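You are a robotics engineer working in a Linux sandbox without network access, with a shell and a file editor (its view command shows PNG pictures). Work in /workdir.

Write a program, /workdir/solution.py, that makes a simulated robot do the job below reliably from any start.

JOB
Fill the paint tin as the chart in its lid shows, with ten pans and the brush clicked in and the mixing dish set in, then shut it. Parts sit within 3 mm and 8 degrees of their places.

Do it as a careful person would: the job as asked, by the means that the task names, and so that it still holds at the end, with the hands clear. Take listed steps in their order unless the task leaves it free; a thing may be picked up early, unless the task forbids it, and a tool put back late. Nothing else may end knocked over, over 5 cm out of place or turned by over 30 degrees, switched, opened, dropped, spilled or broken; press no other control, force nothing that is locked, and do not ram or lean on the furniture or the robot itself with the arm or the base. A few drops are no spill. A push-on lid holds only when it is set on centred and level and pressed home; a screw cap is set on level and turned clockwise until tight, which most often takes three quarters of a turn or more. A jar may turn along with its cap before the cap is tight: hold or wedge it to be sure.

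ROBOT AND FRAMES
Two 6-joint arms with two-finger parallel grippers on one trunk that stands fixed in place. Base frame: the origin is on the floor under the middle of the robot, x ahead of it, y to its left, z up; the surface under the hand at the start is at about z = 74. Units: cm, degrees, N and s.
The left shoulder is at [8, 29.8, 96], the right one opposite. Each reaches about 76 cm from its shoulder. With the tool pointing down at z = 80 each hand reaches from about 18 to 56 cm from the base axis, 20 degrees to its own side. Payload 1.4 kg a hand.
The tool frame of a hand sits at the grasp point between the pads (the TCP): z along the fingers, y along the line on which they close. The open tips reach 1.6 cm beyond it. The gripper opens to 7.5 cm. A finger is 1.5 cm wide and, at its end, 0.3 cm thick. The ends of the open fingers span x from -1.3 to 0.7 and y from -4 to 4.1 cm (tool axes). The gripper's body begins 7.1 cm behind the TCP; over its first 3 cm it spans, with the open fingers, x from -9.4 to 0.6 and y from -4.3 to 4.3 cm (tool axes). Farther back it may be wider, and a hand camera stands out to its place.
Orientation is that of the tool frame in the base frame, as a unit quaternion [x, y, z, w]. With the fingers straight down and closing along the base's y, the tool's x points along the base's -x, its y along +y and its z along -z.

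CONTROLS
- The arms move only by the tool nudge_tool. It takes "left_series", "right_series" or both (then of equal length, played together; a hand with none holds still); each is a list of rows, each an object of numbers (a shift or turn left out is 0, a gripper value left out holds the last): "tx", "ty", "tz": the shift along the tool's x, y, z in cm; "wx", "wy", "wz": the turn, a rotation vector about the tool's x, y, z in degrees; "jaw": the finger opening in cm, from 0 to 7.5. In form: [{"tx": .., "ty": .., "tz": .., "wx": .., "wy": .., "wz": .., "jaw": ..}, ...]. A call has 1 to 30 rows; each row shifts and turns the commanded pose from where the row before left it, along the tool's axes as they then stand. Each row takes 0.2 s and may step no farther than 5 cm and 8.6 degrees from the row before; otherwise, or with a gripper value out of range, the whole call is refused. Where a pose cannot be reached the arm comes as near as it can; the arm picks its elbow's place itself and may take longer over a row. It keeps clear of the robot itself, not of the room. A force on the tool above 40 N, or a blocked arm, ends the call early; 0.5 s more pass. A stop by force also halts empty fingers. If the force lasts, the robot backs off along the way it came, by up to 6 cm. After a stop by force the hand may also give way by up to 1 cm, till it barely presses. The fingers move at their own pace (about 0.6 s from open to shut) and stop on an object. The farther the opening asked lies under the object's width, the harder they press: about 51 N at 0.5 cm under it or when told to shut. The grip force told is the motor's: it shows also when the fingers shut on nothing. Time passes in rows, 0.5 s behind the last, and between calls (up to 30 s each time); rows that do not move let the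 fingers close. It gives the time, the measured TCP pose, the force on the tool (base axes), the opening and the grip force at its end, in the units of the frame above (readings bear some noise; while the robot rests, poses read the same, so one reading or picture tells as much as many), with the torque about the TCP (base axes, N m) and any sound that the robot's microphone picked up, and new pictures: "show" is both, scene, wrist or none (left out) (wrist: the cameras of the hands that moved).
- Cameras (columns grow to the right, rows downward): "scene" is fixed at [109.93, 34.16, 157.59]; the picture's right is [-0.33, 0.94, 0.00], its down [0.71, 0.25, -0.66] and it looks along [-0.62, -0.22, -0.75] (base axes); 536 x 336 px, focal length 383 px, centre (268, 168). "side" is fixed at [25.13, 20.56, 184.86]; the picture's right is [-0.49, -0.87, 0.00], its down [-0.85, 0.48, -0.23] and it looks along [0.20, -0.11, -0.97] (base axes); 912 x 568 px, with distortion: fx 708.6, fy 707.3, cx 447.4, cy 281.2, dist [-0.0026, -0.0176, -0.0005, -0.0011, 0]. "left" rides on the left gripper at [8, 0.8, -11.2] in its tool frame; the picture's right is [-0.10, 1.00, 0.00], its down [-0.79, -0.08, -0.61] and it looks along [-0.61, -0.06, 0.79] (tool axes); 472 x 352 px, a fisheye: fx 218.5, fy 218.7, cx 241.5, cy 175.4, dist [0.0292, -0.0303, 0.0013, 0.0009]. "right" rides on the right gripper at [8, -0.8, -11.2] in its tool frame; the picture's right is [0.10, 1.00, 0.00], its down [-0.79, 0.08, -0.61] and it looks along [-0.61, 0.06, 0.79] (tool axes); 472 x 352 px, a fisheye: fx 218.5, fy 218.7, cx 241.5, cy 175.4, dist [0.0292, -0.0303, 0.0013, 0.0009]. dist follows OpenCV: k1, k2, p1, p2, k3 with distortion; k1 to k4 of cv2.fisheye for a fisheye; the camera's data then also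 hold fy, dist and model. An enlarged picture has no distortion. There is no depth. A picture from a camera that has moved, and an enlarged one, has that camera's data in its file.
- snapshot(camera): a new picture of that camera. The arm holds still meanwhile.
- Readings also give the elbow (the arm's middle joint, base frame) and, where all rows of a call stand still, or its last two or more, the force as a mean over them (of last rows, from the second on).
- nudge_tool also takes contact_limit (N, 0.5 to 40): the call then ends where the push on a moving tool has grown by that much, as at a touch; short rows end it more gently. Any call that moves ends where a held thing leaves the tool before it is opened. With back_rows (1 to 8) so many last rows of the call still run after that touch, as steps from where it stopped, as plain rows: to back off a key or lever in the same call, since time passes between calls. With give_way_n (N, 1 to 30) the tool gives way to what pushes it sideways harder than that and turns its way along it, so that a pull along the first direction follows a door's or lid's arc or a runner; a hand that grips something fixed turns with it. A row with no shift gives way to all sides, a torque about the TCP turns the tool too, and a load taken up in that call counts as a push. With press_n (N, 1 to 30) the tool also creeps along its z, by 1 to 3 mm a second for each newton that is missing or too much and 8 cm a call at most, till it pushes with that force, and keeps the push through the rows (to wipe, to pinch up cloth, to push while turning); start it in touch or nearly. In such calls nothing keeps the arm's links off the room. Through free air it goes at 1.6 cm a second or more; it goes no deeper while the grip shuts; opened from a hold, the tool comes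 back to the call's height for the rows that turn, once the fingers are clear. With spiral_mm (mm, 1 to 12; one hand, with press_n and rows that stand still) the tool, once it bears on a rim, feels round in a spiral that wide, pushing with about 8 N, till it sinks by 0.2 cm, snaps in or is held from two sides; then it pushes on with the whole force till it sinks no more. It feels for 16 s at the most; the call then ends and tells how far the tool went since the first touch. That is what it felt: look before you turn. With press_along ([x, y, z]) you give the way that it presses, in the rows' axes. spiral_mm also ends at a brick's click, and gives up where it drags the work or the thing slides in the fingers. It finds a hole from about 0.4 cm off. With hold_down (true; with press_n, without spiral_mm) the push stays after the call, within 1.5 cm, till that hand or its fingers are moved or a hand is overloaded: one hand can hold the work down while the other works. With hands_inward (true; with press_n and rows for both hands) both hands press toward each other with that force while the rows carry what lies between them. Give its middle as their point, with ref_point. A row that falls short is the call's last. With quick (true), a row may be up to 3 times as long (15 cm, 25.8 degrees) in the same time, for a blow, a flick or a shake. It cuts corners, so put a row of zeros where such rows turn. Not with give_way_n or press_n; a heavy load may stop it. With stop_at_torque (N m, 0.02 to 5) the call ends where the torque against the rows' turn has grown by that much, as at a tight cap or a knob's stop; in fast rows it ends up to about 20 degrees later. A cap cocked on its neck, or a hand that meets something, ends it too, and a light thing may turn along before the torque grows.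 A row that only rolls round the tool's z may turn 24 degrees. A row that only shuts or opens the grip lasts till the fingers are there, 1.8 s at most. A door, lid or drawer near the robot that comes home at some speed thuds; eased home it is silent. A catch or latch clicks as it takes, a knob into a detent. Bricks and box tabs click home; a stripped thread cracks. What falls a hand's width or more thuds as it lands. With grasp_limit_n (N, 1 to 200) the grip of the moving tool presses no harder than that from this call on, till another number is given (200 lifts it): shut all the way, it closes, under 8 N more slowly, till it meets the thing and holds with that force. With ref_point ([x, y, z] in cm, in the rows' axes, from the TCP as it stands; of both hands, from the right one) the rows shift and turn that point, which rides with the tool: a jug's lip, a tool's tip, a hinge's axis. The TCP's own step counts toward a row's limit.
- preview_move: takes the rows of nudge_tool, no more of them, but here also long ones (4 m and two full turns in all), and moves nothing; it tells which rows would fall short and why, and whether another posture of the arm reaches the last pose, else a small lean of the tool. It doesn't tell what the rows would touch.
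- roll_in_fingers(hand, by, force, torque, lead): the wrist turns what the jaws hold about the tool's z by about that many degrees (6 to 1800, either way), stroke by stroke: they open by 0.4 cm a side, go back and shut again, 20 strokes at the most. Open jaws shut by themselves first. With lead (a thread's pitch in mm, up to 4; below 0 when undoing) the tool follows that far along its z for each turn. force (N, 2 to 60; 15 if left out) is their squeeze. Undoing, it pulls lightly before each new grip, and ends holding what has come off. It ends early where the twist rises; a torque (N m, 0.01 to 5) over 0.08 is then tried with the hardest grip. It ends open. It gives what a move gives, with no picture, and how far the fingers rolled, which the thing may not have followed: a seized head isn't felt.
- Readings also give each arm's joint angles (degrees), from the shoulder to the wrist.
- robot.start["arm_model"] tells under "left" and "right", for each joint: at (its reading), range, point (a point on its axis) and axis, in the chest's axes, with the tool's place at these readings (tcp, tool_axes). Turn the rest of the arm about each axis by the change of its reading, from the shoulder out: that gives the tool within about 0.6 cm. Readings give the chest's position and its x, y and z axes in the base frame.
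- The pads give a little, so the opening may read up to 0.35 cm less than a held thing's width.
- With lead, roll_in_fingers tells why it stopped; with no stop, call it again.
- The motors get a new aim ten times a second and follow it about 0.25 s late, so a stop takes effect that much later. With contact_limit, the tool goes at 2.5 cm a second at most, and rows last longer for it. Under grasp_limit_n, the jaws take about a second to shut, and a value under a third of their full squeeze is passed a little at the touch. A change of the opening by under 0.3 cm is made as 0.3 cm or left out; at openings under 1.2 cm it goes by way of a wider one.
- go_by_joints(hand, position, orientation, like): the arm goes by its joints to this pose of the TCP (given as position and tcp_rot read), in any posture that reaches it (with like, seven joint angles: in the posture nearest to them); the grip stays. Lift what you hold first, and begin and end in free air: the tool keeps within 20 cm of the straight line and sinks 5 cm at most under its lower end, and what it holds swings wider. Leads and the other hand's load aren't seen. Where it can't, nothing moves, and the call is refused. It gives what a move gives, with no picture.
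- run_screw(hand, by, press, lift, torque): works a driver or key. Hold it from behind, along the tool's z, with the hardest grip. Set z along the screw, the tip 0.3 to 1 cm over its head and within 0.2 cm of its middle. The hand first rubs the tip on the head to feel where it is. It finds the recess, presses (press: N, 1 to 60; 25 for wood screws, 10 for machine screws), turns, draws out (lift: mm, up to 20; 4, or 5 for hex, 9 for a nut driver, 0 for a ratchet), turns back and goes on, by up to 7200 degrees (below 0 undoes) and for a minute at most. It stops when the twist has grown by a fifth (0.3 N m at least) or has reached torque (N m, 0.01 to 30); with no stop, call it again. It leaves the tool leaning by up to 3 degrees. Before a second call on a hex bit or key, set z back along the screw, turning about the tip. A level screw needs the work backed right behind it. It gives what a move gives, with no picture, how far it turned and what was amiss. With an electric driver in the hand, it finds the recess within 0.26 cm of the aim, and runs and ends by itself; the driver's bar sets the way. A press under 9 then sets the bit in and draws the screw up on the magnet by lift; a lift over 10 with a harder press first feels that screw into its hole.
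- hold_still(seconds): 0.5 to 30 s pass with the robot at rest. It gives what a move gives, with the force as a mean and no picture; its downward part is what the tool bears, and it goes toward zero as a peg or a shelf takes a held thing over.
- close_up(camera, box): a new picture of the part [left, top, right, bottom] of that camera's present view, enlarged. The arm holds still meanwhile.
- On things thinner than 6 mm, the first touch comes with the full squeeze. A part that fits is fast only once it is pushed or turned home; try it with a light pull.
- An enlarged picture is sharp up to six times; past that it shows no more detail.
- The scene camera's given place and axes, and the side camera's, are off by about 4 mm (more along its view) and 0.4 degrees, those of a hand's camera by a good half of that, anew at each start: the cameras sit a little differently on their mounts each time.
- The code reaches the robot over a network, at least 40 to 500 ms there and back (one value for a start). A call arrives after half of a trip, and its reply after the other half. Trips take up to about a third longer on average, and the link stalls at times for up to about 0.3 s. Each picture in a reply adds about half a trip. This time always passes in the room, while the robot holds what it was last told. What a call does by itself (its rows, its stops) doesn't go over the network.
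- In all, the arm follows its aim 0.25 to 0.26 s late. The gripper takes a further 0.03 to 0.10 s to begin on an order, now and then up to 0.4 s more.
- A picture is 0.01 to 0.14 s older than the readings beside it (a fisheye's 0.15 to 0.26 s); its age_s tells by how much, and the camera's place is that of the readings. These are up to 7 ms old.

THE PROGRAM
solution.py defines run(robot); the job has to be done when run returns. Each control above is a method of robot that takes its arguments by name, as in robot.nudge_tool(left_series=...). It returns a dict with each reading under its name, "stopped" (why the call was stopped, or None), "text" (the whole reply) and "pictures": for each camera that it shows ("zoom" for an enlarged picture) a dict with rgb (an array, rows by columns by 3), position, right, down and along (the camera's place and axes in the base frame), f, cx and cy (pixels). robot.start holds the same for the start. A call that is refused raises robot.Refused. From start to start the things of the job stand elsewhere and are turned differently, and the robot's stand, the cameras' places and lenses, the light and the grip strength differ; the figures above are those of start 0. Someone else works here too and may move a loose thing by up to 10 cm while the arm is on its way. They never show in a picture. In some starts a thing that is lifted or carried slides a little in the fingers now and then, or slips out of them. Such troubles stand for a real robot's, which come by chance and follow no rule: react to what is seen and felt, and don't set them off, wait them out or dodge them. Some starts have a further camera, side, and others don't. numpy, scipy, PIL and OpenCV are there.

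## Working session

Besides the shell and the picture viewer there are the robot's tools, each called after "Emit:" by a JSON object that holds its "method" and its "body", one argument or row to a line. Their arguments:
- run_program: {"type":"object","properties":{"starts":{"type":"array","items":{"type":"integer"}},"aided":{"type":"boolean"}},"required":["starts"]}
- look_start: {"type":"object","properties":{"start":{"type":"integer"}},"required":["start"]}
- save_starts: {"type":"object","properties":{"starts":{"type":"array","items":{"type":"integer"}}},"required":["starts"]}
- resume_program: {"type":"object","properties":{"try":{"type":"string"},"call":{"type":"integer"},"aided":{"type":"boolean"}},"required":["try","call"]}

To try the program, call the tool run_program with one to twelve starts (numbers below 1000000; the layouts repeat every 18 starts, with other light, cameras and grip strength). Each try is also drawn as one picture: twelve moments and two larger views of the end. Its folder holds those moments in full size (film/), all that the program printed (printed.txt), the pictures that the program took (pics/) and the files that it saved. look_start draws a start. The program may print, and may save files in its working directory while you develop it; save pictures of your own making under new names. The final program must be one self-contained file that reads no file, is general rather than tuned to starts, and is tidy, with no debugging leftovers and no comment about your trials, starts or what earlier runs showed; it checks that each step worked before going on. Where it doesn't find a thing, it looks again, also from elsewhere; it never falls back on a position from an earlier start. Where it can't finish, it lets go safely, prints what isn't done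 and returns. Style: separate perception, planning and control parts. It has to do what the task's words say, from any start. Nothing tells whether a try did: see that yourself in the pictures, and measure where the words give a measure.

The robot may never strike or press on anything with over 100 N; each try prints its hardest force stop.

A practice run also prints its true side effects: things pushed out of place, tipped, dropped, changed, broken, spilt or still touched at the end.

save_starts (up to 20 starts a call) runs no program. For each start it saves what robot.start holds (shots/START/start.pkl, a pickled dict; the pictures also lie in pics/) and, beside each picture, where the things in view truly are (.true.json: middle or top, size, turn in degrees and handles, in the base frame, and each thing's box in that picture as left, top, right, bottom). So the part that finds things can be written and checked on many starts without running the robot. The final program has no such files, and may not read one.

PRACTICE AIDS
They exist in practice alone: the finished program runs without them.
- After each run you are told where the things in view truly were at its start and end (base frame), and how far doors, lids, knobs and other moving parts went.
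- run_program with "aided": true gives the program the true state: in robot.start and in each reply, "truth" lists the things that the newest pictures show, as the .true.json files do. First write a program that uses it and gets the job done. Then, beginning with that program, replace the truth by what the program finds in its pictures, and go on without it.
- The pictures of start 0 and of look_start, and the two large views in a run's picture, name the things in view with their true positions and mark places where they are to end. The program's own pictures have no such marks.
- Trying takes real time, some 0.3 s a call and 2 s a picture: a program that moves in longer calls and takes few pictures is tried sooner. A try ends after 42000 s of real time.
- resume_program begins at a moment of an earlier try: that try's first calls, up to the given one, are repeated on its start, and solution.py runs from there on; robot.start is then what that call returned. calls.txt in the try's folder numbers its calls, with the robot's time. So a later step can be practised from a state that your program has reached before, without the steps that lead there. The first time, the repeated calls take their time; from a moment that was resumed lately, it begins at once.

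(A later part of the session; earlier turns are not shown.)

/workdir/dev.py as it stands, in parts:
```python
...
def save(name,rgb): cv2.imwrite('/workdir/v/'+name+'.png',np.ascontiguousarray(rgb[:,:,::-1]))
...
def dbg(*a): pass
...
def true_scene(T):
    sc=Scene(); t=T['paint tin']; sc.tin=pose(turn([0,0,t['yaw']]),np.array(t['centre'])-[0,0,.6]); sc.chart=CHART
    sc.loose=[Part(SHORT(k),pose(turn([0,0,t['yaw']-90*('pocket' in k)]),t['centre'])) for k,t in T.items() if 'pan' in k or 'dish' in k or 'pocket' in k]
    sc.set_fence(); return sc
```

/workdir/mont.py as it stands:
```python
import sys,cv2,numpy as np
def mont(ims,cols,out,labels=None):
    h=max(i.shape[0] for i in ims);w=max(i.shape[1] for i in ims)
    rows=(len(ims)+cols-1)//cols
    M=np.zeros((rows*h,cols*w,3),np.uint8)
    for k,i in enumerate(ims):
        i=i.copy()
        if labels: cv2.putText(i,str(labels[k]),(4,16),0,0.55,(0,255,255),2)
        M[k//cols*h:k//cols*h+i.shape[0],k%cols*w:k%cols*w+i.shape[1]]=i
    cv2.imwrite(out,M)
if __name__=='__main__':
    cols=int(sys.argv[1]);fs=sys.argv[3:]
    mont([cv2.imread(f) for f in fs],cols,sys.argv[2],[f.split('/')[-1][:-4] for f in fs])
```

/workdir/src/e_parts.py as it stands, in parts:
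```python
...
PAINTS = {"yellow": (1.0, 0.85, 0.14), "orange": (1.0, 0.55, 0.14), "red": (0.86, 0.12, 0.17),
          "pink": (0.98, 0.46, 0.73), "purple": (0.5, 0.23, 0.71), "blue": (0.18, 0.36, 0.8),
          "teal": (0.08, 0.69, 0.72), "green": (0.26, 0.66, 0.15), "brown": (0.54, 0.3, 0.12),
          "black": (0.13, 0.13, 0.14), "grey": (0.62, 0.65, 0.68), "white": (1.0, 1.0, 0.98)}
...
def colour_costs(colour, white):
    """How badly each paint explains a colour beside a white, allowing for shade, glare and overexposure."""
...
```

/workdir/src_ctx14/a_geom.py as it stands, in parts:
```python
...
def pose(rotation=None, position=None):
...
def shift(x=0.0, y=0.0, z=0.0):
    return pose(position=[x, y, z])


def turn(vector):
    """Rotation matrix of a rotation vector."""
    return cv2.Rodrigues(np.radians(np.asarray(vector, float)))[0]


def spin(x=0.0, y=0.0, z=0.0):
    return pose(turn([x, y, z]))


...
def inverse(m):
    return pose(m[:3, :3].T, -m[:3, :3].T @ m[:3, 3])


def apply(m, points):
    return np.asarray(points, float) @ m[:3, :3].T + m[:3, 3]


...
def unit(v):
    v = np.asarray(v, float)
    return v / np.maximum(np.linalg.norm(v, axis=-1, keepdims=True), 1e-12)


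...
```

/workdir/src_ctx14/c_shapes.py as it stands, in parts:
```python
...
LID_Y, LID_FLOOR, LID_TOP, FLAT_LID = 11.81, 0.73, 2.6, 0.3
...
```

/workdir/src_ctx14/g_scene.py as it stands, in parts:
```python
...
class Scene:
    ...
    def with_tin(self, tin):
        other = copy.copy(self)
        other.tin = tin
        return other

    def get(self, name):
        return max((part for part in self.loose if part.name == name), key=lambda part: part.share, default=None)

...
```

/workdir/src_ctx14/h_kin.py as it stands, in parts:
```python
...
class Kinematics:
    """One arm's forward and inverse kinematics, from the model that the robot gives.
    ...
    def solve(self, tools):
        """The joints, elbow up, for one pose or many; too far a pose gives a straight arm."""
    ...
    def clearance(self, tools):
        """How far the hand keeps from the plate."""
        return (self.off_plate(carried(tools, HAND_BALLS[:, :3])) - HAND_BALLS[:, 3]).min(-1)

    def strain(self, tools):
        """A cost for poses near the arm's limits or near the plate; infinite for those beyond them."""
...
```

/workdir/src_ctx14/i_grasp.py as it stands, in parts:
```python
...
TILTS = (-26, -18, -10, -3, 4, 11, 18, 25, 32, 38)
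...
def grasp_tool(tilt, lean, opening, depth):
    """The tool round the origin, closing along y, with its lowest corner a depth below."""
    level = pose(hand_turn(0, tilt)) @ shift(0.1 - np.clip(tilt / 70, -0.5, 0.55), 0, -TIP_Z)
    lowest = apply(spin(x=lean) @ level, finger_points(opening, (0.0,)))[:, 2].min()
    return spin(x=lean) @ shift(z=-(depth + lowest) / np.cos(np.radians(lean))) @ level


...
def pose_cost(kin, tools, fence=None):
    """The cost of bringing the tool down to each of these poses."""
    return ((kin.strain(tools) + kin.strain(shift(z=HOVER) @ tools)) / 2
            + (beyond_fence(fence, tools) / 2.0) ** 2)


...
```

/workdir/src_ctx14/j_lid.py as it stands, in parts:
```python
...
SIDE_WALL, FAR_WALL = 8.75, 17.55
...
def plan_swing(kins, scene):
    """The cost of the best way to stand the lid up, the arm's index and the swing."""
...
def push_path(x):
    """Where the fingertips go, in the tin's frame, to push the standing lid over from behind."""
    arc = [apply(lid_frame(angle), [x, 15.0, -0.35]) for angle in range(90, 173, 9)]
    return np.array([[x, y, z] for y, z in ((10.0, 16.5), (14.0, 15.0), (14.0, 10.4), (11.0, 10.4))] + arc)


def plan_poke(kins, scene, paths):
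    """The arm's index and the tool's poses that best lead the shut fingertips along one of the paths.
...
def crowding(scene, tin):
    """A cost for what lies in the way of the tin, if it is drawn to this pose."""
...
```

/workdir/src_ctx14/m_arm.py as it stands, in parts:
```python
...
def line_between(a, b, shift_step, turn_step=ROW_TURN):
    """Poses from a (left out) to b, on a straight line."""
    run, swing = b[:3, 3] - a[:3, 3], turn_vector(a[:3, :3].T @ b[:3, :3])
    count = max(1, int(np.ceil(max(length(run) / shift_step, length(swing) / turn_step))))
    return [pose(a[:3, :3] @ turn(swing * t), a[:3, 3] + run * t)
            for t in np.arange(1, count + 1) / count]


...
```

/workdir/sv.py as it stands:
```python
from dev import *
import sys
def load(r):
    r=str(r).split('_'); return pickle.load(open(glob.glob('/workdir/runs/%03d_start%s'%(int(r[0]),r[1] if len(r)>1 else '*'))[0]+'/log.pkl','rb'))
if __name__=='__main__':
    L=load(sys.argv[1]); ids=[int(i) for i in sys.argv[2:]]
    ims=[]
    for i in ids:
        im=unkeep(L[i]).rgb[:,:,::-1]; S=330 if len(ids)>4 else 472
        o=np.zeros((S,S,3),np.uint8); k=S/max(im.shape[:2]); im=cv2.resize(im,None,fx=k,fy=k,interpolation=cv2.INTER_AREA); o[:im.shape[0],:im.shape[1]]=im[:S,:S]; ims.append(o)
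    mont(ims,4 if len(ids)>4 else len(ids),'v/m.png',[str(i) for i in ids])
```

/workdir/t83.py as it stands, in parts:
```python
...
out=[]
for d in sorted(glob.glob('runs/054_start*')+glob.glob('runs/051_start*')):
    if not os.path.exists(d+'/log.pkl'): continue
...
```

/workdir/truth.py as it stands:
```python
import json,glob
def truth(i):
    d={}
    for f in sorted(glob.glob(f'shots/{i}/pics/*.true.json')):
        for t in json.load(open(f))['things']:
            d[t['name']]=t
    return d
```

```bash
cd /workdir; cat runs/0[345]*/dbg.txt | grep -o "heard:.*" | sort | uniq -c | sort -rn; grep -B6 -A8 "heard:.*pop" runs/05[0-9]*/dbg.txt | cut -c1-170 | tail -70
```

```text
    561 heard: snap 
     51 heard: click 
     50 heard: snap)
      3 heard: pop 
      3 heard: click)
runs/051_start42/dbg.txt-3482|2285|977 on clips 0.07 0.03
runs/051_start42/dbg.txt-3482|2285|977 sunk 0.08 0.05 [-2.9  0.7  5.6] False
runs/051_start42/dbg.txt-3484|2286|977 press 6 [-0.4 -0.9  7.3] False
runs/051_start42/dbg.txt-3486|2287|977 press 11 [-1.9  0.5 10.2] False
runs/051_start42/dbg.txt-3488|2288|977 heard: snap 
runs/051_start42/dbg.txt-3488|2288|977 press 16 [-1.4  0.  17.6] True
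runs/051_start42/dbg.txt:3490|2290|977 heard: pop 
runs/051_start42/dbg.txt-3492|2291|977 heard: snap 
runs/051_start42/dbg.txt-3493|2293|978 see tin (0.95 308 [ 0.06 -0.23  0.19  0.08 -0.3  -0.05] [0.26])
runs/051_start42/dbg.txt-3493|2294|979 seated brush (0.93 [-0.    0.01  0.07 -0.15 -0.   -0.89])
runs/051_start42/dbg.txt-3493|2294|979 DONE brush True True
runs/051_start42/dbg.txt-3498|2297|980 see tin (1.00 380 [ 0.71 -0.39  0.09 -0.44 -0.1   0.03] [0.29])
runs/051_start42/dbg.txt-3498|2298|981 seated blue (1.00 [ 0.    0.03  0.08 -0.17 -0.24  0.22])
runs/051_start42/dbg.txt-3498|2299|982 seated brush (0.95 [ 0.   -0.02  0.07  0.47 -0.   -0.57])
runs/051_start42/dbg.txt-3498|2300|983 seated dish (0.81 [-0.06  0.05  0.08  0.53  0.96  0.17])
--
runs/055_start79/dbg.txt-144|118|50 sunk 0.10 0.16 [-1.8  1.   2.9] False
runs/055_start79/dbg.txt-146|119|50 press 6 [-1.2  1.7  5.9] False
runs/055_start79/dbg.txt-148|120|50 press 11 [-1.7  0.4  8.5] False
runs/055_start79/dbg.txt-150|121|50 press 16 [-3.1  1.  10.3] False
runs/055_start79/dbg.txt-153|122|50 heard: snap 
runs/055_start79/dbg.txt-153|122|50 press 21 [-1.1  1.7 13.7] True
runs/055_start79/dbg.txt:154|123|50 heard: pop 
runs/055_start79/dbg.txt-158|127|51 see tin (0.99 291 [-0.07  0.28  0.21  0.03  0.04 -0.12] [0.31])
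runs/055_start79/dbg.txt-158|128|52 seated orange (1.00 [ 0.22  0.02  0.11  0.21 -0.19 -1.16])
runs/055_start79/dbg.txt-158|128|52 DONE orange True True
runs/055_start79/dbg.txt-158|128|52 PART red 0 red [67.23 31.18 73.61]
runs/055_start79/dbg.txt-164|131|53 hover red ((red 0.88)) [ -1.66   1.02   1.14  -0.7   -2.67 179.31]
runs/055_start79/dbg.txt-164|131|53 plan 9.71 38 8 3.00 False
runs/055_start79/dbg.txt-166|132|53 STOP nudge_tool stopped in row 4 (left hand): the force on the tool passed its limit a () [ -4.  71.   0.  41.  40.  67. -38.] (-4.60 
runs/055_start79/dbg.txt-166|133|54 take None
```

```bash
cd /workdir; python3 sv.py 55_79 52 53 54 55; grep -n "orange" runs/055_start79/dbg.txt | tail -5
```

```text
302:637|491|190 spot [28.95  6.22 75.2 ] 2.36 ((orange 0.91) (yellow 0.75))
303:637|492|191 spot [41.55  5.92 75.2 ] 2.36 ((brown 0.89) (pink 0.87) (orange 0.86) (teal 0.86) (red 0.86) (purple 0.85) (green 0.84) (yellow 0.75) (blue 0.74) (blank 0.77))
304:637|493|192 spot [34.35  5.92 75.2 ] 2.16 ((orange 0.89) (pink 0.87) (purple 0.87) (red 0.85) (green 0.82) (yellow 0.73))
305:637|494|193 spot [34.05  1.72 75.2 ] 2.15 ((orange 0.86) (yellow 0.76))
396:808|619|244 seated orange (1.00 [-0.04 -0.06  0.09 -0.73  1.03  1.5 ])
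```

View /workdir/v/m.png

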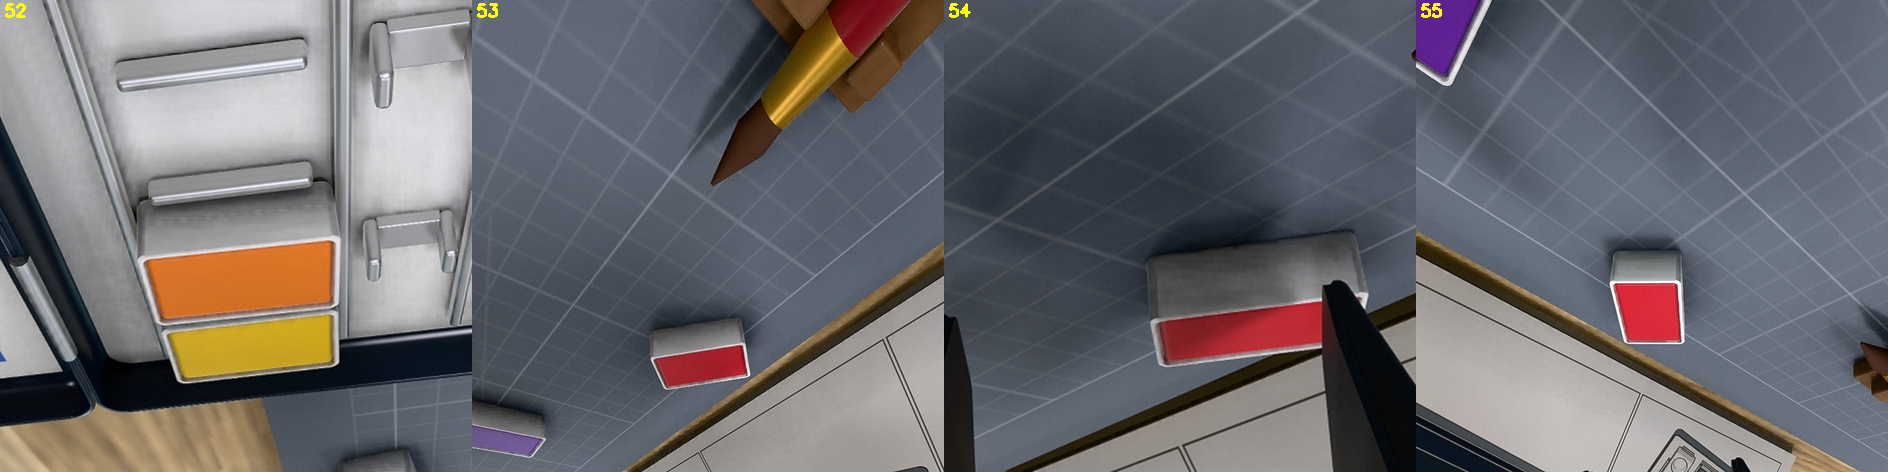

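```bash
cd /workdir; for d in runs/05[0145]_*; do echo -n "${d#runs/}:$(grep -c 'heard:.*snap' $d/dbg.txt)-$(grep -c 'heard:.*pop' $d/dbg.txt),$(grep -c 'heard:.*click' $d/dbg.txt) "; done; echo; grep -l "heard:.*pop" runs/*/dbg.txt; head -5 runs/055_start79/calls.txt; sed -n 122,125p runs/055_start79/calls.txt | cut -c1-400; ls runs/055_start79; grep -h "heard" runs/0*/dbg.txt | sed 's/^[^h]*heard/heard/' | sort | uniq -c
```

```text
050_start14:11-0,1 050_start16:11-0,1 050_start26:11-0,1 050_start35:11-0,1 051_start36:11-0,1 051_start37:11-0,1 051_start38:11-0,1 051_start39:11-0,1 051_start40:11-0,0 051_start41:11-0,1 051_start42:10-1,0 051_start44:11-0,1 051_start45:11-0,1 051_start46:11-0,1 051_start47:11-0,1 051_start49:11-0,1 054_start38:11-0,1 054_start40:11-0,1 054_start42:11-0,1 054_start43:11-0,1 054_start48:11-0,1 054_start50:11-0,1 054_start51:11-0,1 054_start52:11-0,1 054_start53:11-0,1 054_start55:11-0,1 054_start57:11-0,1 054_start62:11-0,1 055_start63:11-0,1 055_start64:11-0,1 055_start65:11-0,1 055_start67:11-0,1 055_start72:11-0,1 055_start73:11-0,1 055_start74:11-0,1 055_start76:11-0,1 055_start77:11-0,1 055_start78:11-0,1 055_start79:11-1,1 055_start80:11-0,1 
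runs/038_start8/dbg.txt
runs/051_start42/dbg.txt
runs/055_start79/dbg.txt
1 2.0 s nudge_tool
2 2.8 s go_by_joints
3 5.2 s nudge_tool
4 6.2 s go_by_joints
5 7.8 s nudge_tool
122 153.3 s nudge_tool
123 154.5 s nudge_tool
124 155.8 s nudge_tool
125 157.4 s nudge_tool
calls.txt
dbg.txt
film
film.png
log.pkl
pics
printed.txt
solution.py
     51 heard: click 
      3 heard: click)
      3 heard: pop 
    561 heard: snap 
     50 heard: snap)
```

```bash
cd /workdir; cat > t84.py <<'E'
from dev import *
D=pickle.load(open('col2.pkl','rb')); N=list(PAINTS)
import collections
rows=[]
for d in D:
    c=colour_costs(d['paint'],d['white']); o=np.argsort(c)
    d['m']=c[o[1]]-c[o[0]]; d['sec']=N[o[1]]; d['c']=c[o[0]]
print(collections.Counter(d['kind'] for d in D))
for kind in('hover','take','held','spot','seated'):
    S=[d for d in D if d['kind']==kind and d['share']>.7]
    low=[d for d in S if d['m']<3]
    print(kind,len(S),len(low),collections.Counter((d['name'],d['sec']) for d in low).most_common(12))
for d in D:
    if d['kind'] in('hover','take') and d['m']<3 and d['off']<2.5 and d['share']>.7: print(d['run'],d['i'],d['note'],d['name'],d['sec'],round(d['c'],1),round(d['m'],1),d['paint'].round(),d['white'].round(),round(d['share'],2))
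E
python3 t84.py | head -70
```

```text
Counter({'spot': 1467, 'take': 594, 'hover': 458, 'seated': 453, 'held': 194})
hover 442 7 [(('grey', 'white'), 4), (('grey', 'black'), 2), (('yellow', 'orange'), 1)]
take 563 11 [(('orange', 'brown'), 4), (('brown', 'orange'), 4), (('brown', 'black'), 1), (('purple', 'grey'), 1), (('grey', 'purple'), 1)]
held 173 2 [(('red', 'brown'), 1), (('brown', 'orange'), 1)]
spot 1181 36 [(('yellow', 'orange'), 25), (('grey', 'white'), 6), (('black', 'grey'), 2), (('grey', 'black'), 2), (('white', 'grey'), 1)]
seated 406 4 [(('yellow', 'orange'), 3), (('orange', 'yellow'), 1)]
051_start39 88 take (0.85 orange brown 5.7 1.5 [157.  77.   3.] [230. 223. 210.] 0.83
051_start42 236 hover grey grey black 1.3 2.4 [111. 110. 112.] [222. 216. 210.] 0.99
054_start40 68 take (0.91 brown orange 4.8 2.3 [116.  56.   2.] [184. 180. 180.] 0.92
054_start40 115 take (0.82 brown black 3.6 2.8 [80. 64. 62.] [140. 140. 142.] 0.82
054_start43 32 hover yellow yellow orange 0.7 2.2 [254. 221.  58.] [254. 254. 254.] 0.93
054_start48 37 take (0.86 brown orange 4.6 0.8 [132.  71.   7.] [204. 208. 204.] 0.88
054_start48 38 take (0.82 brown orange 4.8 1.1 [115.  61.   4.] [179. 183. 178.] 0.82
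054_start48 39 take (0.75 brown orange 4.8 0.5 [107.  57.   5.] [163. 167. 163.] 0.76
054_start52 24 take (0.78 purple grey 3.7 2.3 [77. 63. 89.] [147. 143. 136.] 0.77
054_start52 25 take (0.77 grey purple 3.0 1.3 [81. 71. 88.] [128. 127. 120.] 0.76
054_start53 97 take (0.84 orange brown 4.1 0.4 [127.  69.  10.] [190. 188. 183.] 0.85
054_start53 98 take (0.78 orange brown 3.9 1.1 [134.  72.  10.] [196. 194. 189.] 0.78
054_start55 405 hover grey grey white 0.0 2.6 [185. 194. 202.] [253. 255. 254.] 0.92
054_start55 531 hover grey grey white 0.0 3.0 [175. 184. 192.] [246. 252. 251.] 0.98
054_start57 80 take (0.91 orange brown 5.8 1.3 [140.  69.   2.] [206. 200. 193.] 0.92
```

```bash
cd /workdir; cat > t85.py <<'E'
from dev import *
D=pickle.load(open('col2.pkl','rb')); N=list(PAINTS)
im=np.full((600,800,3),255,np.uint8)
for d in D:
    if d['name'] in('yellow','orange') and d['share']>.7 and d['white'].min()>236:
        c=colour_costs(d['paint'],d['white']); m=c[1]-c[0]
        p=(int(d['paint'][2]*4)+20,int(590-(d['paint'][1]-100)*3.7))
        cv2.circle(im,p,4 if d['kind']=='hover' else 2,(200,160,0) if m>0 else (255,60,0),-1 if d['kind']=='hover' else 1)
for g in range(100,256,20): cv2.putText(im,str(g),(0,int(590-(g-100)*3.7)),0,.4,(0,0,0))
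for b in range(0,200,20): cv2.putText(im,str(b),(b*4+20,598),0,.4,(0,0,0))
for b in range(0,190,4):
    for g in range(130,255):
        c=colour_costs(np.array([254.,g,b]),np.array([254.,254,254]))
        if c[0]<c[1]: cv2.circle(im,(b*4+20,int(590-(g-100)*3.7)),1,(0,0,255),-1); break
save('m',im)
E
python3 t85.py; python3 - <<'E'
import glob,re
import collections
C=collections.Counter()
for d in glob.glob('/workdir/runs/05[145]_*'):
    calls={int(l.split()[0]):l.split()[-1] for l in open(d+'/calls.txt') if l[0].isdigit()}
    for l in open(d+'/dbg.txt'):
        if 'heard' in l: C[calls.get(int(l.split('|')[1]))]+=1
print(C)
E
```

```text
Counter({'nudge_tool': 422, 'snapshot': 9})
```

View /workdir/v/m.png

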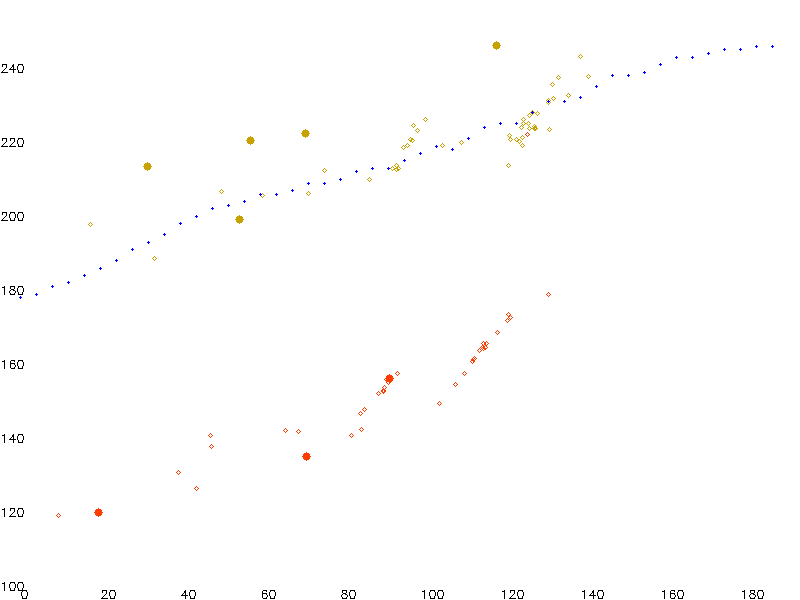

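```bash
cd /workdir; python3 - <<'E'
import glob,re
for d in sorted(glob.glob('/workdir/runs/05[145]_*')):
    calls={int(l.split()[0]):l.split()[-1] for l in open(d+'/calls.txt') if l[0].isdigit()}
    L=open(d+'/dbg.txt').read().splitlines()
    for i,l in enumerate(L):
        if 'heard' in l and calls.get(int(l.split('|')[1]))=='snapshot': print(d[-11:], ' // '.join(x[:60] for x in L[i-1:i+3]))
E
sed -e "s#glob.glob('runs/054_start\*')+glob.glob('runs/051_start\*')#glob.glob('runs/04[05]_start7')+glob.glob('runs/032_start1')+glob.glob('runs/055_*')#; s/col2.pkl/col3.pkl/" t83.py > t86.py; timeout 560 python3 t86.py
```

```text
051_start41 1120|813|252 poke 0.47 // 1125|816|252 heard: click  // 1125|816|252 press 6 [-1.4  1.   5.3] True // 1130|821|253 see shut (1.00 128 [-0.21 -0.13  0.31  1.19  0.
051_start46 1093|710|249 poke 0.11 // 1099|713|249 heard: click  // 1099|713|249 press 6 [-6.2  3.9  6.8] True // 1106|718|250 see shut (1.00 128 [-0.32  0.03 -0.32  2.05 -0.
054_start42 1049|628|203 press 6 [-3.1  1.6  5.1] False // 1051|629|203 heard: click  // 1051|629|203 press 11 [-1.3  0.3  5.2] True // 1058|634|204 see shut (1.00 128 [ 0.95 -0.23  0.34  1.36 -0.
054_start50 1482|905|327 poke 0.23 // 1488|908|327 heard: click  // 1488|908|327 press 6 [-7.6  3.4  2.9] True // 1495|913|328 see shut (0.98 126 [-0.33  0.53 -0.02  1.06  0.
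054_start55 1488|1289|649 poke 0.29 // 1494|1292|649 heard: click  // 1494|1292|649 press 6 [-4.6 -0.1  4.7] True // 1499|1297|650 see shut (1.00 128 [-0.17  0.31 -0.5   0.92  0
054_start57 1495|814|264 poke 0.07 // 1502|817|264 heard: click  // 1508|822|265 see shut (1.00 128 [ 0.64  0.41 -0.15  2.31 -0. // 1508|822|265 LID down True
055_start64 1217|738|244 poke 0.20 // 1223|741|244 heard: click  // 1223|741|244 press 6 [-5.4  1.6  3.9] True // 1229|746|245 see shut (1.00 128 [-0.36  0.12 -0.28  1.96 -0.
055_start74 1155|665|212 press 6 [ 3.6 -1.8  4.8] False // 1157|666|212 heard: click  // 1157|666|212 press 11 [-1.9  2.7  7.8] True // 1164|671|213 see shut (1.00 128 [-0.44  0.25 -0.69  1.89 -0.
055_start80 1857|1259|385 press 6 [3.2 2.8 5.6] False // 1859|1260|385 heard: click  // 1859|1260|385 press 11 [ 0.4 -0.2  6.8] True // 1871|1267|386 see shut (1.00 128 [-0.51 -2.84  0.87 -4.51 -0
runs/032_start1 104
runs/040_start7 472
runs/045_start7 824
runs/055_start63 920
runs/055_start64 1011
runs/055_start65 1091
runs/055_start67 1195
runs/055_start72 1272
runs/055_start73 1510
runs/055_start74 1577
runs/055_start76 1677
runs/055_start77 1762
runs/055_start78 1833
runs/055_start79 2038
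runs/055_start80 2186
```

```bash
cd /workdir; cat > t85.py <<'E'
from dev import *
D=pickle.load(open('col2.pkl','rb'))+pickle.load(open('col3.pkl','rb')); N=list(PAINTS)
im=np.full((600,800,3),255,np.uint8)
for d in D:
    if d['name'] in('yellow','orange') and d['share']>.7 and d['white'].min()>246:
        c=colour_costs(d['paint'],d['white']); m=c[1]-c[0]
        p=(int(d['paint'][2]*4)+20,int(590-(d['paint'][1]-100)*3.7))
        cv2.circle(im,p,4 if d['kind']=='hover' else 2,(200,160,0) if m>0 else (255,60,0),-1 if d['kind']=='hover' else 1)
        if d['run'].endswith('t7'): cv2.circle(im,p,6,(0,0,0),1)
for g in range(100,256,20): cv2.putText(im,str(g),(0,int(590-(g-100)*3.7)),0,.4,(0,0,0))
for b in range(0,200,20): cv2.putText(im,str(b),(b*4+20,598),0,.4,(0,0,0))
for b in range(0,190,4):
    for g in range(130,255):
        c=colour_costs(np.array([254.,g,b]),np.array([254.,254,254]))
        if c[0]<c[1]: cv2.circle(im,(b*4+20,int(590-(g-100)*3.7)),1,(0,0,255),-1); break
save('m',im)
E
python3 t85.py
```

```text
(no output)
```

View /workdir/v/m.png

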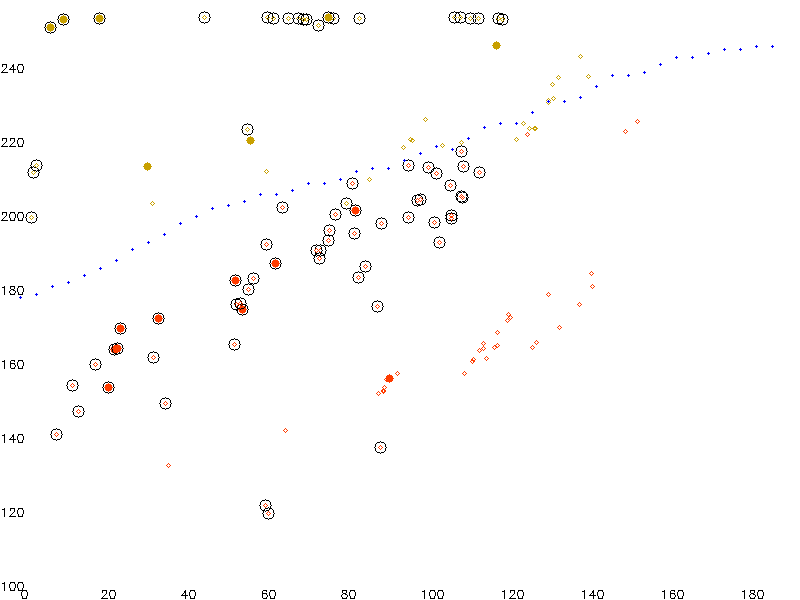

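```bash
cd /workdir
cat > t87.py <<'E'
from dev import *
st=pickle.load(open('shots/1/start.pkl','rb'))
K=[Kinematics(st,h) for h in('left','right')]
sc=true_scene(truth(1)); print(sc.fence,[(p.name,p.position) for p in sc.loose if p.name in('white','grey')])
sc.loose=[p for p in sc.loose if p.name in('white','grey')]; sc.rest=np.array([25.2,64.5,75.8])
def push(sc):
    paths=[push_path(x) for x in (0.0,-3.0,3.0)]
    i,p=plan_poke(K,sc,paths); return round(float(K[i].strain(sc.tin@p).mean()),1)
for tin in (sc.tin, pose(turn([0,0,47]),[32.5,26.2,74.8]), pose(turn([0,0,48]),[34.8,23.2,74.8])):
  sc.tin=tin; sc.fence=(unit(np.array([.67,.74,0])),68.97)
  print('now',plan_swing(K,sc)[0],push(sc))
  holds = [shift(x, y, z) @ spin(z=yaw) for x in (-4.5, 4.5) for yaw in (0, 180) for y, z in ((-5.75, 0.55), (FAR_WALL, LID_FLOOR))]
  holds += [shift(x, 12.0, LID_FLOOR) @ spin(z=yaw) for x in (-SIDE_WALL, SIDE_WALL) for yaw in (-90, 90)]
  pinches = np.array([hold @ grasp_tool(tilt, 0, 0.3, 0.0) for hold in holds for tilt in TILTS])
  effort = np.tile(np.square(TILTS) / 600.0, len(holds)) + 2.0 * (pinches[:, 1, 3] > 5.9)
  middle = pose(position=apply(sc.tin, [0, 5.9, 0])); R=[]
  for x, y, yaw in itertools.product((0, -4.5, 4.5, -9, 9), (0, -4.5, 4.5, -9, 9), (0, -28, 28, -56, 56)):
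    goal = shift(x, y) @ middle @ spin(z=yaw) @ inverse(middle) @ sc.tin
    tools = np.array([sc.tin] + line_between(sc.tin, goal, 5.0, 20.0))[:, None] @ pinches
    costs = np.array([pose_cost(kin, tools, sc.fence).max(0) for kin in K]) + effort
    a,b,c=costs.min(),crowding(sc,goal),(x*x+y*y)/10+yaw*yaw/300
    if a+b+c<30: j=plan_swing(K,sc.with_tin(goal))[0]; R.append((round(a+b+c+j,1),x,y,yaw,round(a,1),round(b,1),round(c,1),round(j,1),push(sc.with_tin(goal))))
  for r in sorted(R)[:8]: print([float(v) for v in r])
E
python3 t87.py; grep -m3 -n "MISSING\|^[0-9|]* tin" runs/055_start73/dbg.txt | cut -c1-200; grep "grey\|white" runs/055_start73/dbg.txt | cut -c1-150 | tail -12
```

```text
(array([0.712, 0.702, 0.   ]), 68.91626475910509) [('grey', array([27.7, 50.3, 75.3]))]
now 23.210681858171775 0.0
[7.5, 4.5, 0.0, -28.0, 0.0, 0.0, 4.6, 2.8, 0.0]
[11.1, 4.5, -4.5, -28.0, 0.0, 0.0, 6.7, 4.5, 0.0]
[13.9, 4.5, 4.5, -28.0, 0.0, 3.4, 6.7, 3.9, 0.0]
[14.5, 9.0, 0.0, -28.0, 0.0, 0.0, 10.7, 3.8, 0.0]
[15.1, 9.0, -4.5, -28.0, 0.0, 0.0, 12.7, 2.4, 0.0]
[15.2, 4.5, 0.0, 0.0, 0.0, 0.0, 2.0, 13.2, 0.0]
[16.4, 4.5, 0.0, -56.0, 0.0, 0.0, 12.5, 3.9, 0.0]
[16.8, 4.5, 4.5, 28.0, 0.0, 0.0, 6.7, 10.1, 0.0]
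now 23.754289231667727 0.0
[9.1, 4.5, 0.0, -28.0, 0.0, 0.0, 4.6, 4.5, 0.0]
[10.5, 4.5, 4.5, -28.0, 0.0, 0.0, 6.7, 3.8, 0.0]
[10.7, 4.5, 0.0, 0.0, 0.0, 0.0, 2.0, 8.6, 0.0]
[12.1, 4.5, -4.5, -28.0, 0.0, 0.0, 6.7, 5.4, 0.0]
[12.4, 9.0, 0.0, -28.0, 0.0, 0.0, 10.7, 1.7, 0.0]
[13.6, 4.5, -4.5, 0.0, 0.0, 0.0, 4.0, 9.5, 0.0]
[16.1, 9.0, -4.5, -28.0, 0.0, 0.0, 12.7, 3.4, 0.0]
[16.3, 0.0, 4.5, -56.0, 0.0, 0.0, 12.5, 3.8, 0.0]
now 26.599478819122083 0.0
[7.3, 0.0, 0.0, -28.0, 0.0, 0.0, 2.6, 4.7, 0.0]
[7.5, 0.0, 4.5, -28.0, 0.0, 0.0, 4.6, 2.9, 0.0]
[10.6, 4.5, 4.5, -28.0, 0.0, 0.0, 6.7, 3.9, 0.0]
[10.8, 4.5, 0.0, -28.0, 0.0, 0.0, 4.6, 6.1, 0.0]
[14.7, 9.0, 4.5, -28.0, 0.0, 0.0, 12.7, 1.9, 0.0]
[14.8, 4.5, 0.0, 0.0, 0.0, 0.0, 2.0, 12.7, 0.0]
[15.2, 9.0, 0.0, -28.0, 0.0, 0.0, 10.7, 4.5, 0.0]
[15.7, 4.5, 4.5, 0.0, 0.0, 0.0, 4.0, 11.7, 0.0]
3:23|18|5 tin None
4:29|22|7 tin None
5:39|28|9 tin None
120|96|49 spot [26.64 51.39 75.2 ] 8.23 ((grey 0.96) (orange 0.93))
120|97|50 spot [17.64 64.59 75.2 ] 7.48 ((dish 0.94) (brush 0.87) (grey 0.95))
223|188|125 spot [47.95 65.33 75.2 ] 13.39 ((white 0.88))
332|291|212 spot [ 59.22 -39.21  75.2 ] 10.07 ((white 0.89))
1222|832|407 spot [21.82 37.53 75.2 ] 2.45 ((white 0.79))
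1266|858|429 hover grey ((blank 0.97)) [-0.86  0.45  0.46 14.25 -8.86  0.38]
1273|861|430 hover grey ((black 0.99)) [-0.65  0.95 -0.09  0.92 -0.97 -0.18]
```

```bash
cd /workdir; grep "would meet" runs/0[345]*/dbg.txt | sed 's/STOP.*(row/(row/' | cut -c1-260 | awk '{print}' | tail -30; cat > t88.py <<'E'
from dev import *
st=pickle.load(open('shots/1/start.pkl','rb'))
K=[Kinematics(st,h) for h in('left','right')]
sc=true_scene(truth(1)); sc.fence=(unit(np.array([.67,.74,0])),68.97)
sc.tin=pose(turn([0,0,48]),[34.8,23.2,74.8])
i,p=plan_poke(K,sc,[push_path(x) for x in (0.0,-3.0,3.0)])
T=sc.tin@p; print(i,K[i].shoulder,K[i].plate)
for t in T: print(t[:3,3],K[i].solve(t).round(),K[i].clearance(t).round(1),apply(t,[9.5,0,-13.5]))
print(K[0].low,K[0].high)
E
python3 t88.py
```

```text
runs/032_start1/dbg.txt:10218|9450|7135 (row 3: the arm would meet the robot's body; s) [-66.   0.   0. 139.  45.  93. -23.] (2.40 2.70 0.30)
runs/032_start1/dbg.txt:10221|9453|7136 (row 1: the arm would meet the robot's body; s) [-66.   0.   0. 139.  45.  93. -23.] (1.40 0.20 0.00)
runs/032_start1/dbg.txt:10224|9456|7137 (row 1: the arm would meet the robot's body; s) [-66.   0.   0. 139.  45.  93. -23.] (-0.20 -0.10 1.10)
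runs/032_start1/dbg.txt:13242|12349|9444 (row 14: the arm would meet the robot's body;) [-65. -16.   0. 153.  24.  87. -29.] (3.10 2.40 0.60)
runs/032_start1/dbg.txt:13245|12352|9445 (row 1: the arm would meet the robot's body; s) [-66. -17.   0. 156.  23.  87. -30.] (2.50 2.20 0.00)
runs/032_start1/dbg.txt:13254|12359|9449 (row 6: the arm would meet the robot's body; s) [-82. -18.   0. 149.  39.  78. -34.] (1.00 2.80 0.60)
runs/032_start1/dbg.txt:13264|12367|9453 (row 7: the arm would meet the robot's body; s) [-61.  10.   0. 130.  53. 100. -15.] (-0.80 0.10 1.60)
runs/032_start1/dbg.txt:13267|12370|9454 (row 3: the arm would meet the robot's body; s) [-67.   0.   0. 139.  46.  93. -23.] (2.90 2.40 -0.10)
runs/032_start1/dbg.txt:13270|12373|9455 (row 1: the arm would meet the robot's body; s) [-66.   0.   0. 139.  46.  93. -24.] (0.30 0.50 0.10)
runs/032_start1/dbg.txt:13273|12376|9456 (row 1: the arm would meet the robot's body; s) [-66.   0.   0. 139.  46.  93. -24.] (1.20 1.00 0.30)
runs/032_start1/dbg.txt:13281|12383|9459 (row 6: the arm would meet the robot's body; s) [-73. -17.   0. 148.  38.  87. -25.] (-0.70 3.80 1.20)
runs/032_start1/dbg.txt:13291|12391|9463 (row 7: the arm would meet the robot's body; s) [-60.  11.   0. 130.  53. 101. -13.] (-0.10 0.30 2.90)
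runs/032_start1/dbg.txt:13294|12394|9464 (row 3: the arm would meet the robot's body; s) [-65.   0.   0. 139.  46.  94. -22.] (2.80 2.60 0.40)
runs/032_start1/dbg.txt:13296|12396|9465 (row 1: the arm would meet the robot's body; s) [-65.   0.   0. 139.  46.  94. -22.] (2.30 2.50 0.00)
runs/032_start1/dbg.txt:13299|12399|9466 (row 1: the arm would meet the robot's body; s) [-65.   0.   0. 139.  46.  94. -22.] (0.10 -0.10 0.60)
runs/032_start1/dbg.txt:13307|12405|9469 (row 7: the arm would meet the robot's body; s) [-86. -16.   0. 150.  36.  72. -39.] (1.20 3.20 0.30)
runs/032_start1/dbg.txt:13317|12413|9473 (row 7: the arm would meet the robot's body; s) [-80. -16.   0. 148.  39.  79. -33.] (2.40 3.50 0.10)
runs/032_start1/dbg.txt:13329|12421|9477 (row 20: the arm would meet the robot's body;) [-91.  -9.   0. 141.  50.  84.  61.] (0.40 1.30 0.40)
runs/032_start1/dbg.txt:13332|12424|9478 (row 4: the arm would meet the robot's body; s) [-90. -11.   0. 144.  46.  83.  43.] (-1.30 2.50 0.10)
runs/032_start1/dbg.txt:13343|12432|9482 (row 7: the arm would meet the robot's body; s) [-80. -17.   0. 148.  39.  79. -34.] (1.50 2.70 1.20)
runs/032_start1/dbg.txt:13354|12440|9486 (row 11: the arm would meet the robot's body;) [-90. -11.   0. 142.  50.  85.  61.] (0.50 2.50 1.00)
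runs/032_start1/dbg.txt:13357|12443|9487 (row 4: the arm would meet the robot's body; s) [-89. -12.   0. 145.  45.  84.  43.] (-1.20 3.30 0.80)
runs/032_start3/dbg.txt:1165|805|265 (row 2: the arm would meet the robot's body; ) [  68.  101.    0.   22.  -47.  153. -113.] (-1.10 -4.90 2.20)
runs/033_start1/dbg.txt:54|42|18 (row 20: the arm would meet the robot's body;) [-77.  -6.   0. 147.  36.  92.  43.] (2.00 2.30 -0.40)
runs/037_start1/dbg.txt:447|369|252 (row 12: the arm would meet the robot's body;) [-89.  22.   0. 125.  57.  86.  32.] (-0.10 -0.80 2.20)
runs/051_start37/dbg.txt:635|501|225 (row 1: the arm would meet the robot's body; s) [ 36.  16.   0. 144.  16. 127.  80.] (-1.30 1.60 9.70)
runs/055_start65/dbg.txt:628|418|126 (row 2: the arm would meet the robot's body; ) [ 42.  26.   0. 129.   6. 110.  40.] (-1.00 -1.00 12.70)
runs/055_start73/dbg.txt:1635|1083|518 (row 9: the arm would meet the robot's body; s) [  5. -11.   0. 138.  53.  92.  -8.] (-0.50 -1.30 1.60)
runs/055_start73/dbg.txt:1661|1099|524 (row 9: the arm would meet the robot's body; s) [  5. -11.   0. 139.  52.  92.  -7.] (-0.50 -1.30 1.30)
runs/055_start73/dbg.txt:1686|1115|530 (row 9: the arm would meet the robot's body; s) [  5. -11.   0. 138.  53.  92.  -8.] (0.00 -2.10 2.20)
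0 [ 6.   29.99 95.99] [16.   43.39 85.99]
[25.263 27.683 92.9  ] [  8.  -6. 122.  64.  90.  -4.] 12.2 [ 15.971  29.658 106.4  ]
[22.291 30.359 91.4  ] [  2. -13. 131.  62.  90. -10.] 9.0 [ 12.998  32.334 104.9  ]
[22.291 30.359 86.8  ] [  2.  -9. 139.  50.  90. -10.] 5.9 [ 12.998  32.334 100.3  ]
[24.52  28.352 86.8  ] [  6.  -3. 134.  49.  90.  -6.] 7.5 [ 15.228  30.327 100.3  ]
[27.084 26.043 86.8  ] [ 11.   3. 128.  49.  90.  -1.] 9.6 [ 17.792  28.018 100.3  ]
[28.157 25.077 86.946] [ 12.   6. 125.  50.  90.   0.] 10.6 [ 18.865  27.052 100.446]
[29.234 24.108 86.864] [ 14.   8. 122.  50.  90.   2.] 11.4 [ 19.941  26.083 100.364]
[30.288 23.159 86.557] [ 15.  11. 119.  50.  90.   3.] 12.0 [ 20.995  25.134 100.057]
[31.293 22.253 86.032] [ 16.  14. 117.  49.  90.   4.] 12.3 [22.001 24.229 99.532]
[32.225 21.414 85.301] [ 17.  17. 115.  48.  90.   5.] 12.1 [22.933 23.389 98.801]
[33.061 20.662 84.384] [ 18.  20. 113.  47.  90.   6.] 11.7 [23.768 22.637 97.884]
[33.779 20.015 83.301] [ 19.  23. 112.  45.  90.   7.] 11.2 [24.487 21.99  96.801]
[34.363 19.489 82.081] [ 19.  26. 111.  43.  90.   7.] 10.7 [25.071 21.464 95.581]
[34.798 19.098 80.753] [ 20.  28. 111.  41.  90.   8.] 10.1 [25.505 21.073 94.253]
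[-148.  -88.    2.  -88.    2. -118.] [173. 118. 175.  88. 178. 118.]
```

View /workdir/runs/055_start73/film.png

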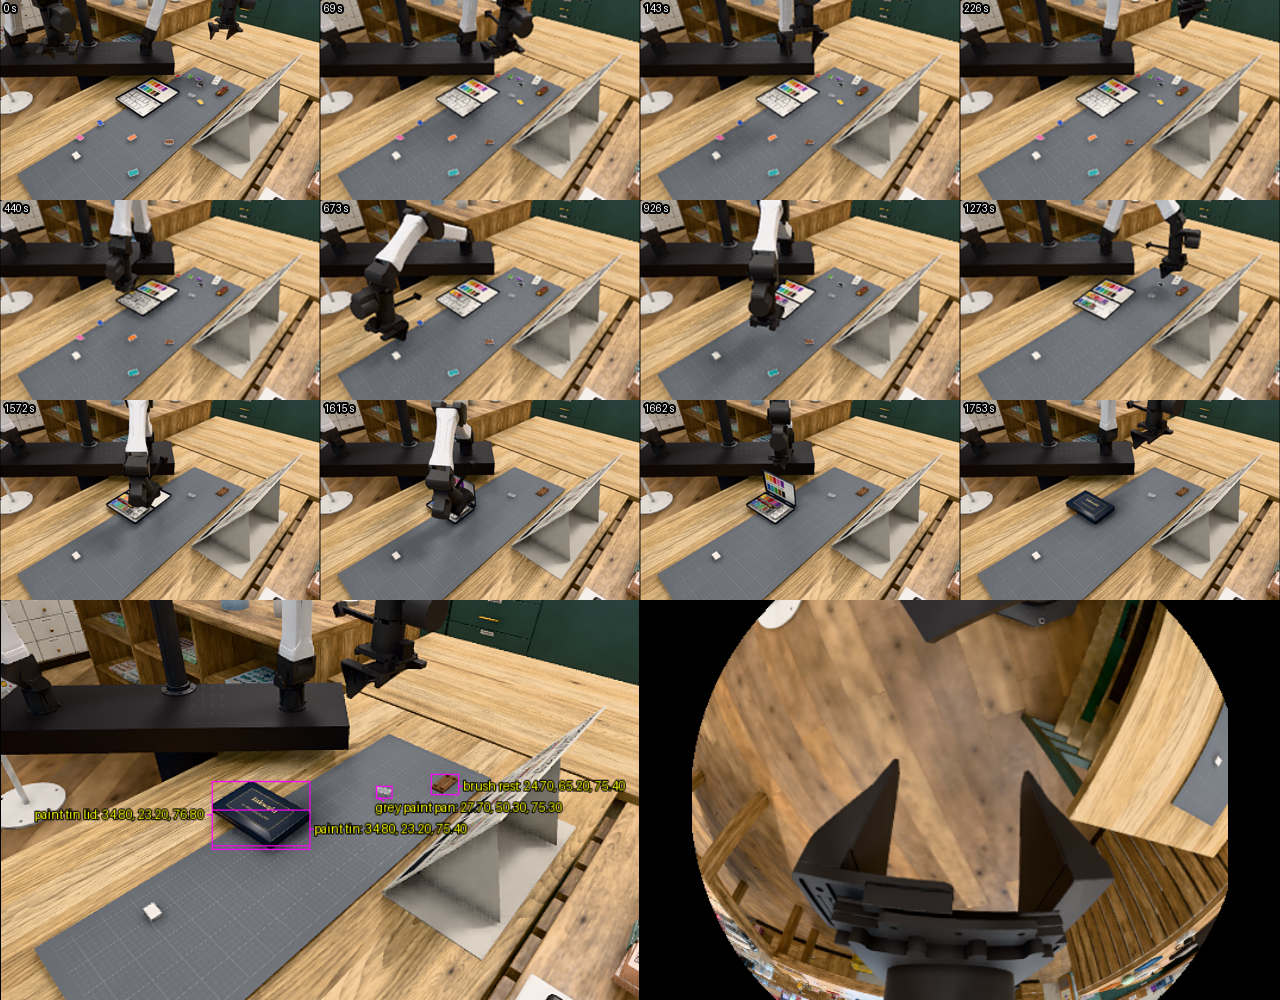

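```bash
cd /workdir; cp solution.py /tmp/sol_dev.py; cat > solution.py <<'E'
import cv2
def run(robot):
    print(robot.start['text'][:900])
    r=robot.nudge_tool(left_series=[{}],show='both')
    for k,p in r['pictures'].items(): cv2.imwrite('now_'+k+'.png',p['rgb'][:,:,::-1])
    r=robot.close_up(camera='scene',box=[230,100,430,260]); cv2.imwrite('now_zoom.png',r['pictures']['zoom']['rgb'][:,:,::-1])
E
```

```text
(no output)
```

Emit:
{"method": "resume_program", "body": {
  "try": "runs/055_start79",
  "call": 132,
  "aided": true
}}

```text
start 79: the program ran to its end; ended at 167 s after 2 calls; force stops 1, the hardest at 57 N; side effects: none; picture: runs/056_start79/film.png
truly, at the start (base frame, cm): paint tin middle [44.6, 6.8, 75.4], turned 87.0 degrees; mixing dish middle [47.6, 36.9, 75.3], turned 76.0 degrees; yellow paint pan middle [55.2, 45.5, 75.3], turned 109.0 degrees; orange paint pan middle [56.2, 6.8, 75.3], turned 87.0 degrees; red paint pan middle [68.0, 29.8, 75.3], turned 138.0 degrees; pink paint pan middle [47.1, -16.5, 75.3], turned 165.0 degrees; purple paint pan middle [61.2, 13.1, 75.3], turned -87.0 degrees; blue paint pan middle [43.6, -9.8, 75.3], turned -171.0 degrees; teal paint pan middle [55.1, -10.5, 75.3], turned -89.0 degrees; green paint pan middle [55.0, 22.4, 75.3], turned -168.0 degrees; brown paint pan middle [58.3, -6.4, 75.3], turned 35.0 degrees; black paint pan middle [40.2, 39.1, 74.9], turned 6.0 degrees; pocket brush middle [64.2, 40.2, 75.8], turned -90.0 degrees; paint tin lid middle [32.8, 7.4, 75.4], turned to 180.0 degrees (shut 0.0, open 180.0); white paint pan middle [48.6, -24.8, 75.3], turned -91.0 degrees; grey paint pan middle [56.1, 28.3, 75.3], turned -80.0 degrees
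truly, at the end (base frame, cm): paint tin middle [44.5, 6.8, 75.4], turned 87.0 degrees; mixing dish middle [47.6, 36.9, 75.3], turned 76.0 degrees; yellow paint pan middle [41.4, 0.1, 75.7], turned -93.0 degrees; orange paint pan middle [41.5, 2.4, 75.8], turned 85.0 degrees; red paint pan middle [68.0, 29.8, 75.3], turned 138.0 degrees; pink paint pan middle [47.1, -16.5, 75.3], turned 165.0 degrees; purple paint pan middle [64.3, 21.8, 75.3], turned -86.0 degrees; blue paint pan middle [43.6, -9.8, 75.3], turned -171.0 degrees; teal paint pan middle [55.1, -10.5, 75.3], turned -89.0 degrees; green paint pan middle [55.0, 22.4, 75.3], turned -168.0 degrees; brown paint pan middle [58.3, -6.4, 75.3], turned 35.0 degrees; black paint pan middle [40.2, 39.1, 74.9], turned 5.0 degrees; pocket brush middle [64.2, 40.2, 75.8], turned -90.0 degrees; grey paint pan middle [56.1, 28.3, 75.3], turned -80.0 degrees; brush rest middle [64.2, 41.0, 75.4], turned -90.0 degrees; paint box leaflet middle [81.9, 23.5, 87.3], turned -91.0 degrees
truly, parts that move: paint tin lid turns from 0 (shut) to 180 (open) degrees: 180 at the start, 180 to 180 on the way, 180 at the end
clock: 166.1
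left_position: [65.88, 30.24, 77.89]
left_tcp_rot: [0.327, 0.896, -0.099, 0.285]
left_contact_force: [-4.6, -1.2, 0.0]
left_moment: [0.04, 0.0, -0.01]
left_grip_width: 4.67
left_gripper_force: 0.0
left_joint angles: [-4.1, 71.4, 0.0, 41.0, 40.4, 66.8, -38.5]
left_elbow: [33.02, 31.9, 104.4]
right_position: [25.03, -44.95, 99.83]
right_tcp_rot: [0.328, 0.945, -0.002, -0.003]
right_contact_force: [0.6, 1.1, 0.2]
right_moment: [-0.05, 0.01, 0.0]
right_grip_width: 7.48
right_gripper_force: 0.1
right_joint angles: [-38.0, 3.3, 0.0, 97.1, 79.8, 90.3, 0.3]
right_elbow: [8.8, -32.2, 122.4]
left joints allow a turn about the tool's z of: [80.0, -160.0]
chest position: [0.01, -0.0, 96.0]
chest axes: [[1.0, 0.0, 0.0], [0.0, 1.0, 0.0], [0.0, 0.0, 1.0]]
stops so far: 1, the hardest at 57 N
stopped in row 4 (left hand): the force on the tool passed its limit at 57 N (the readings are from
```

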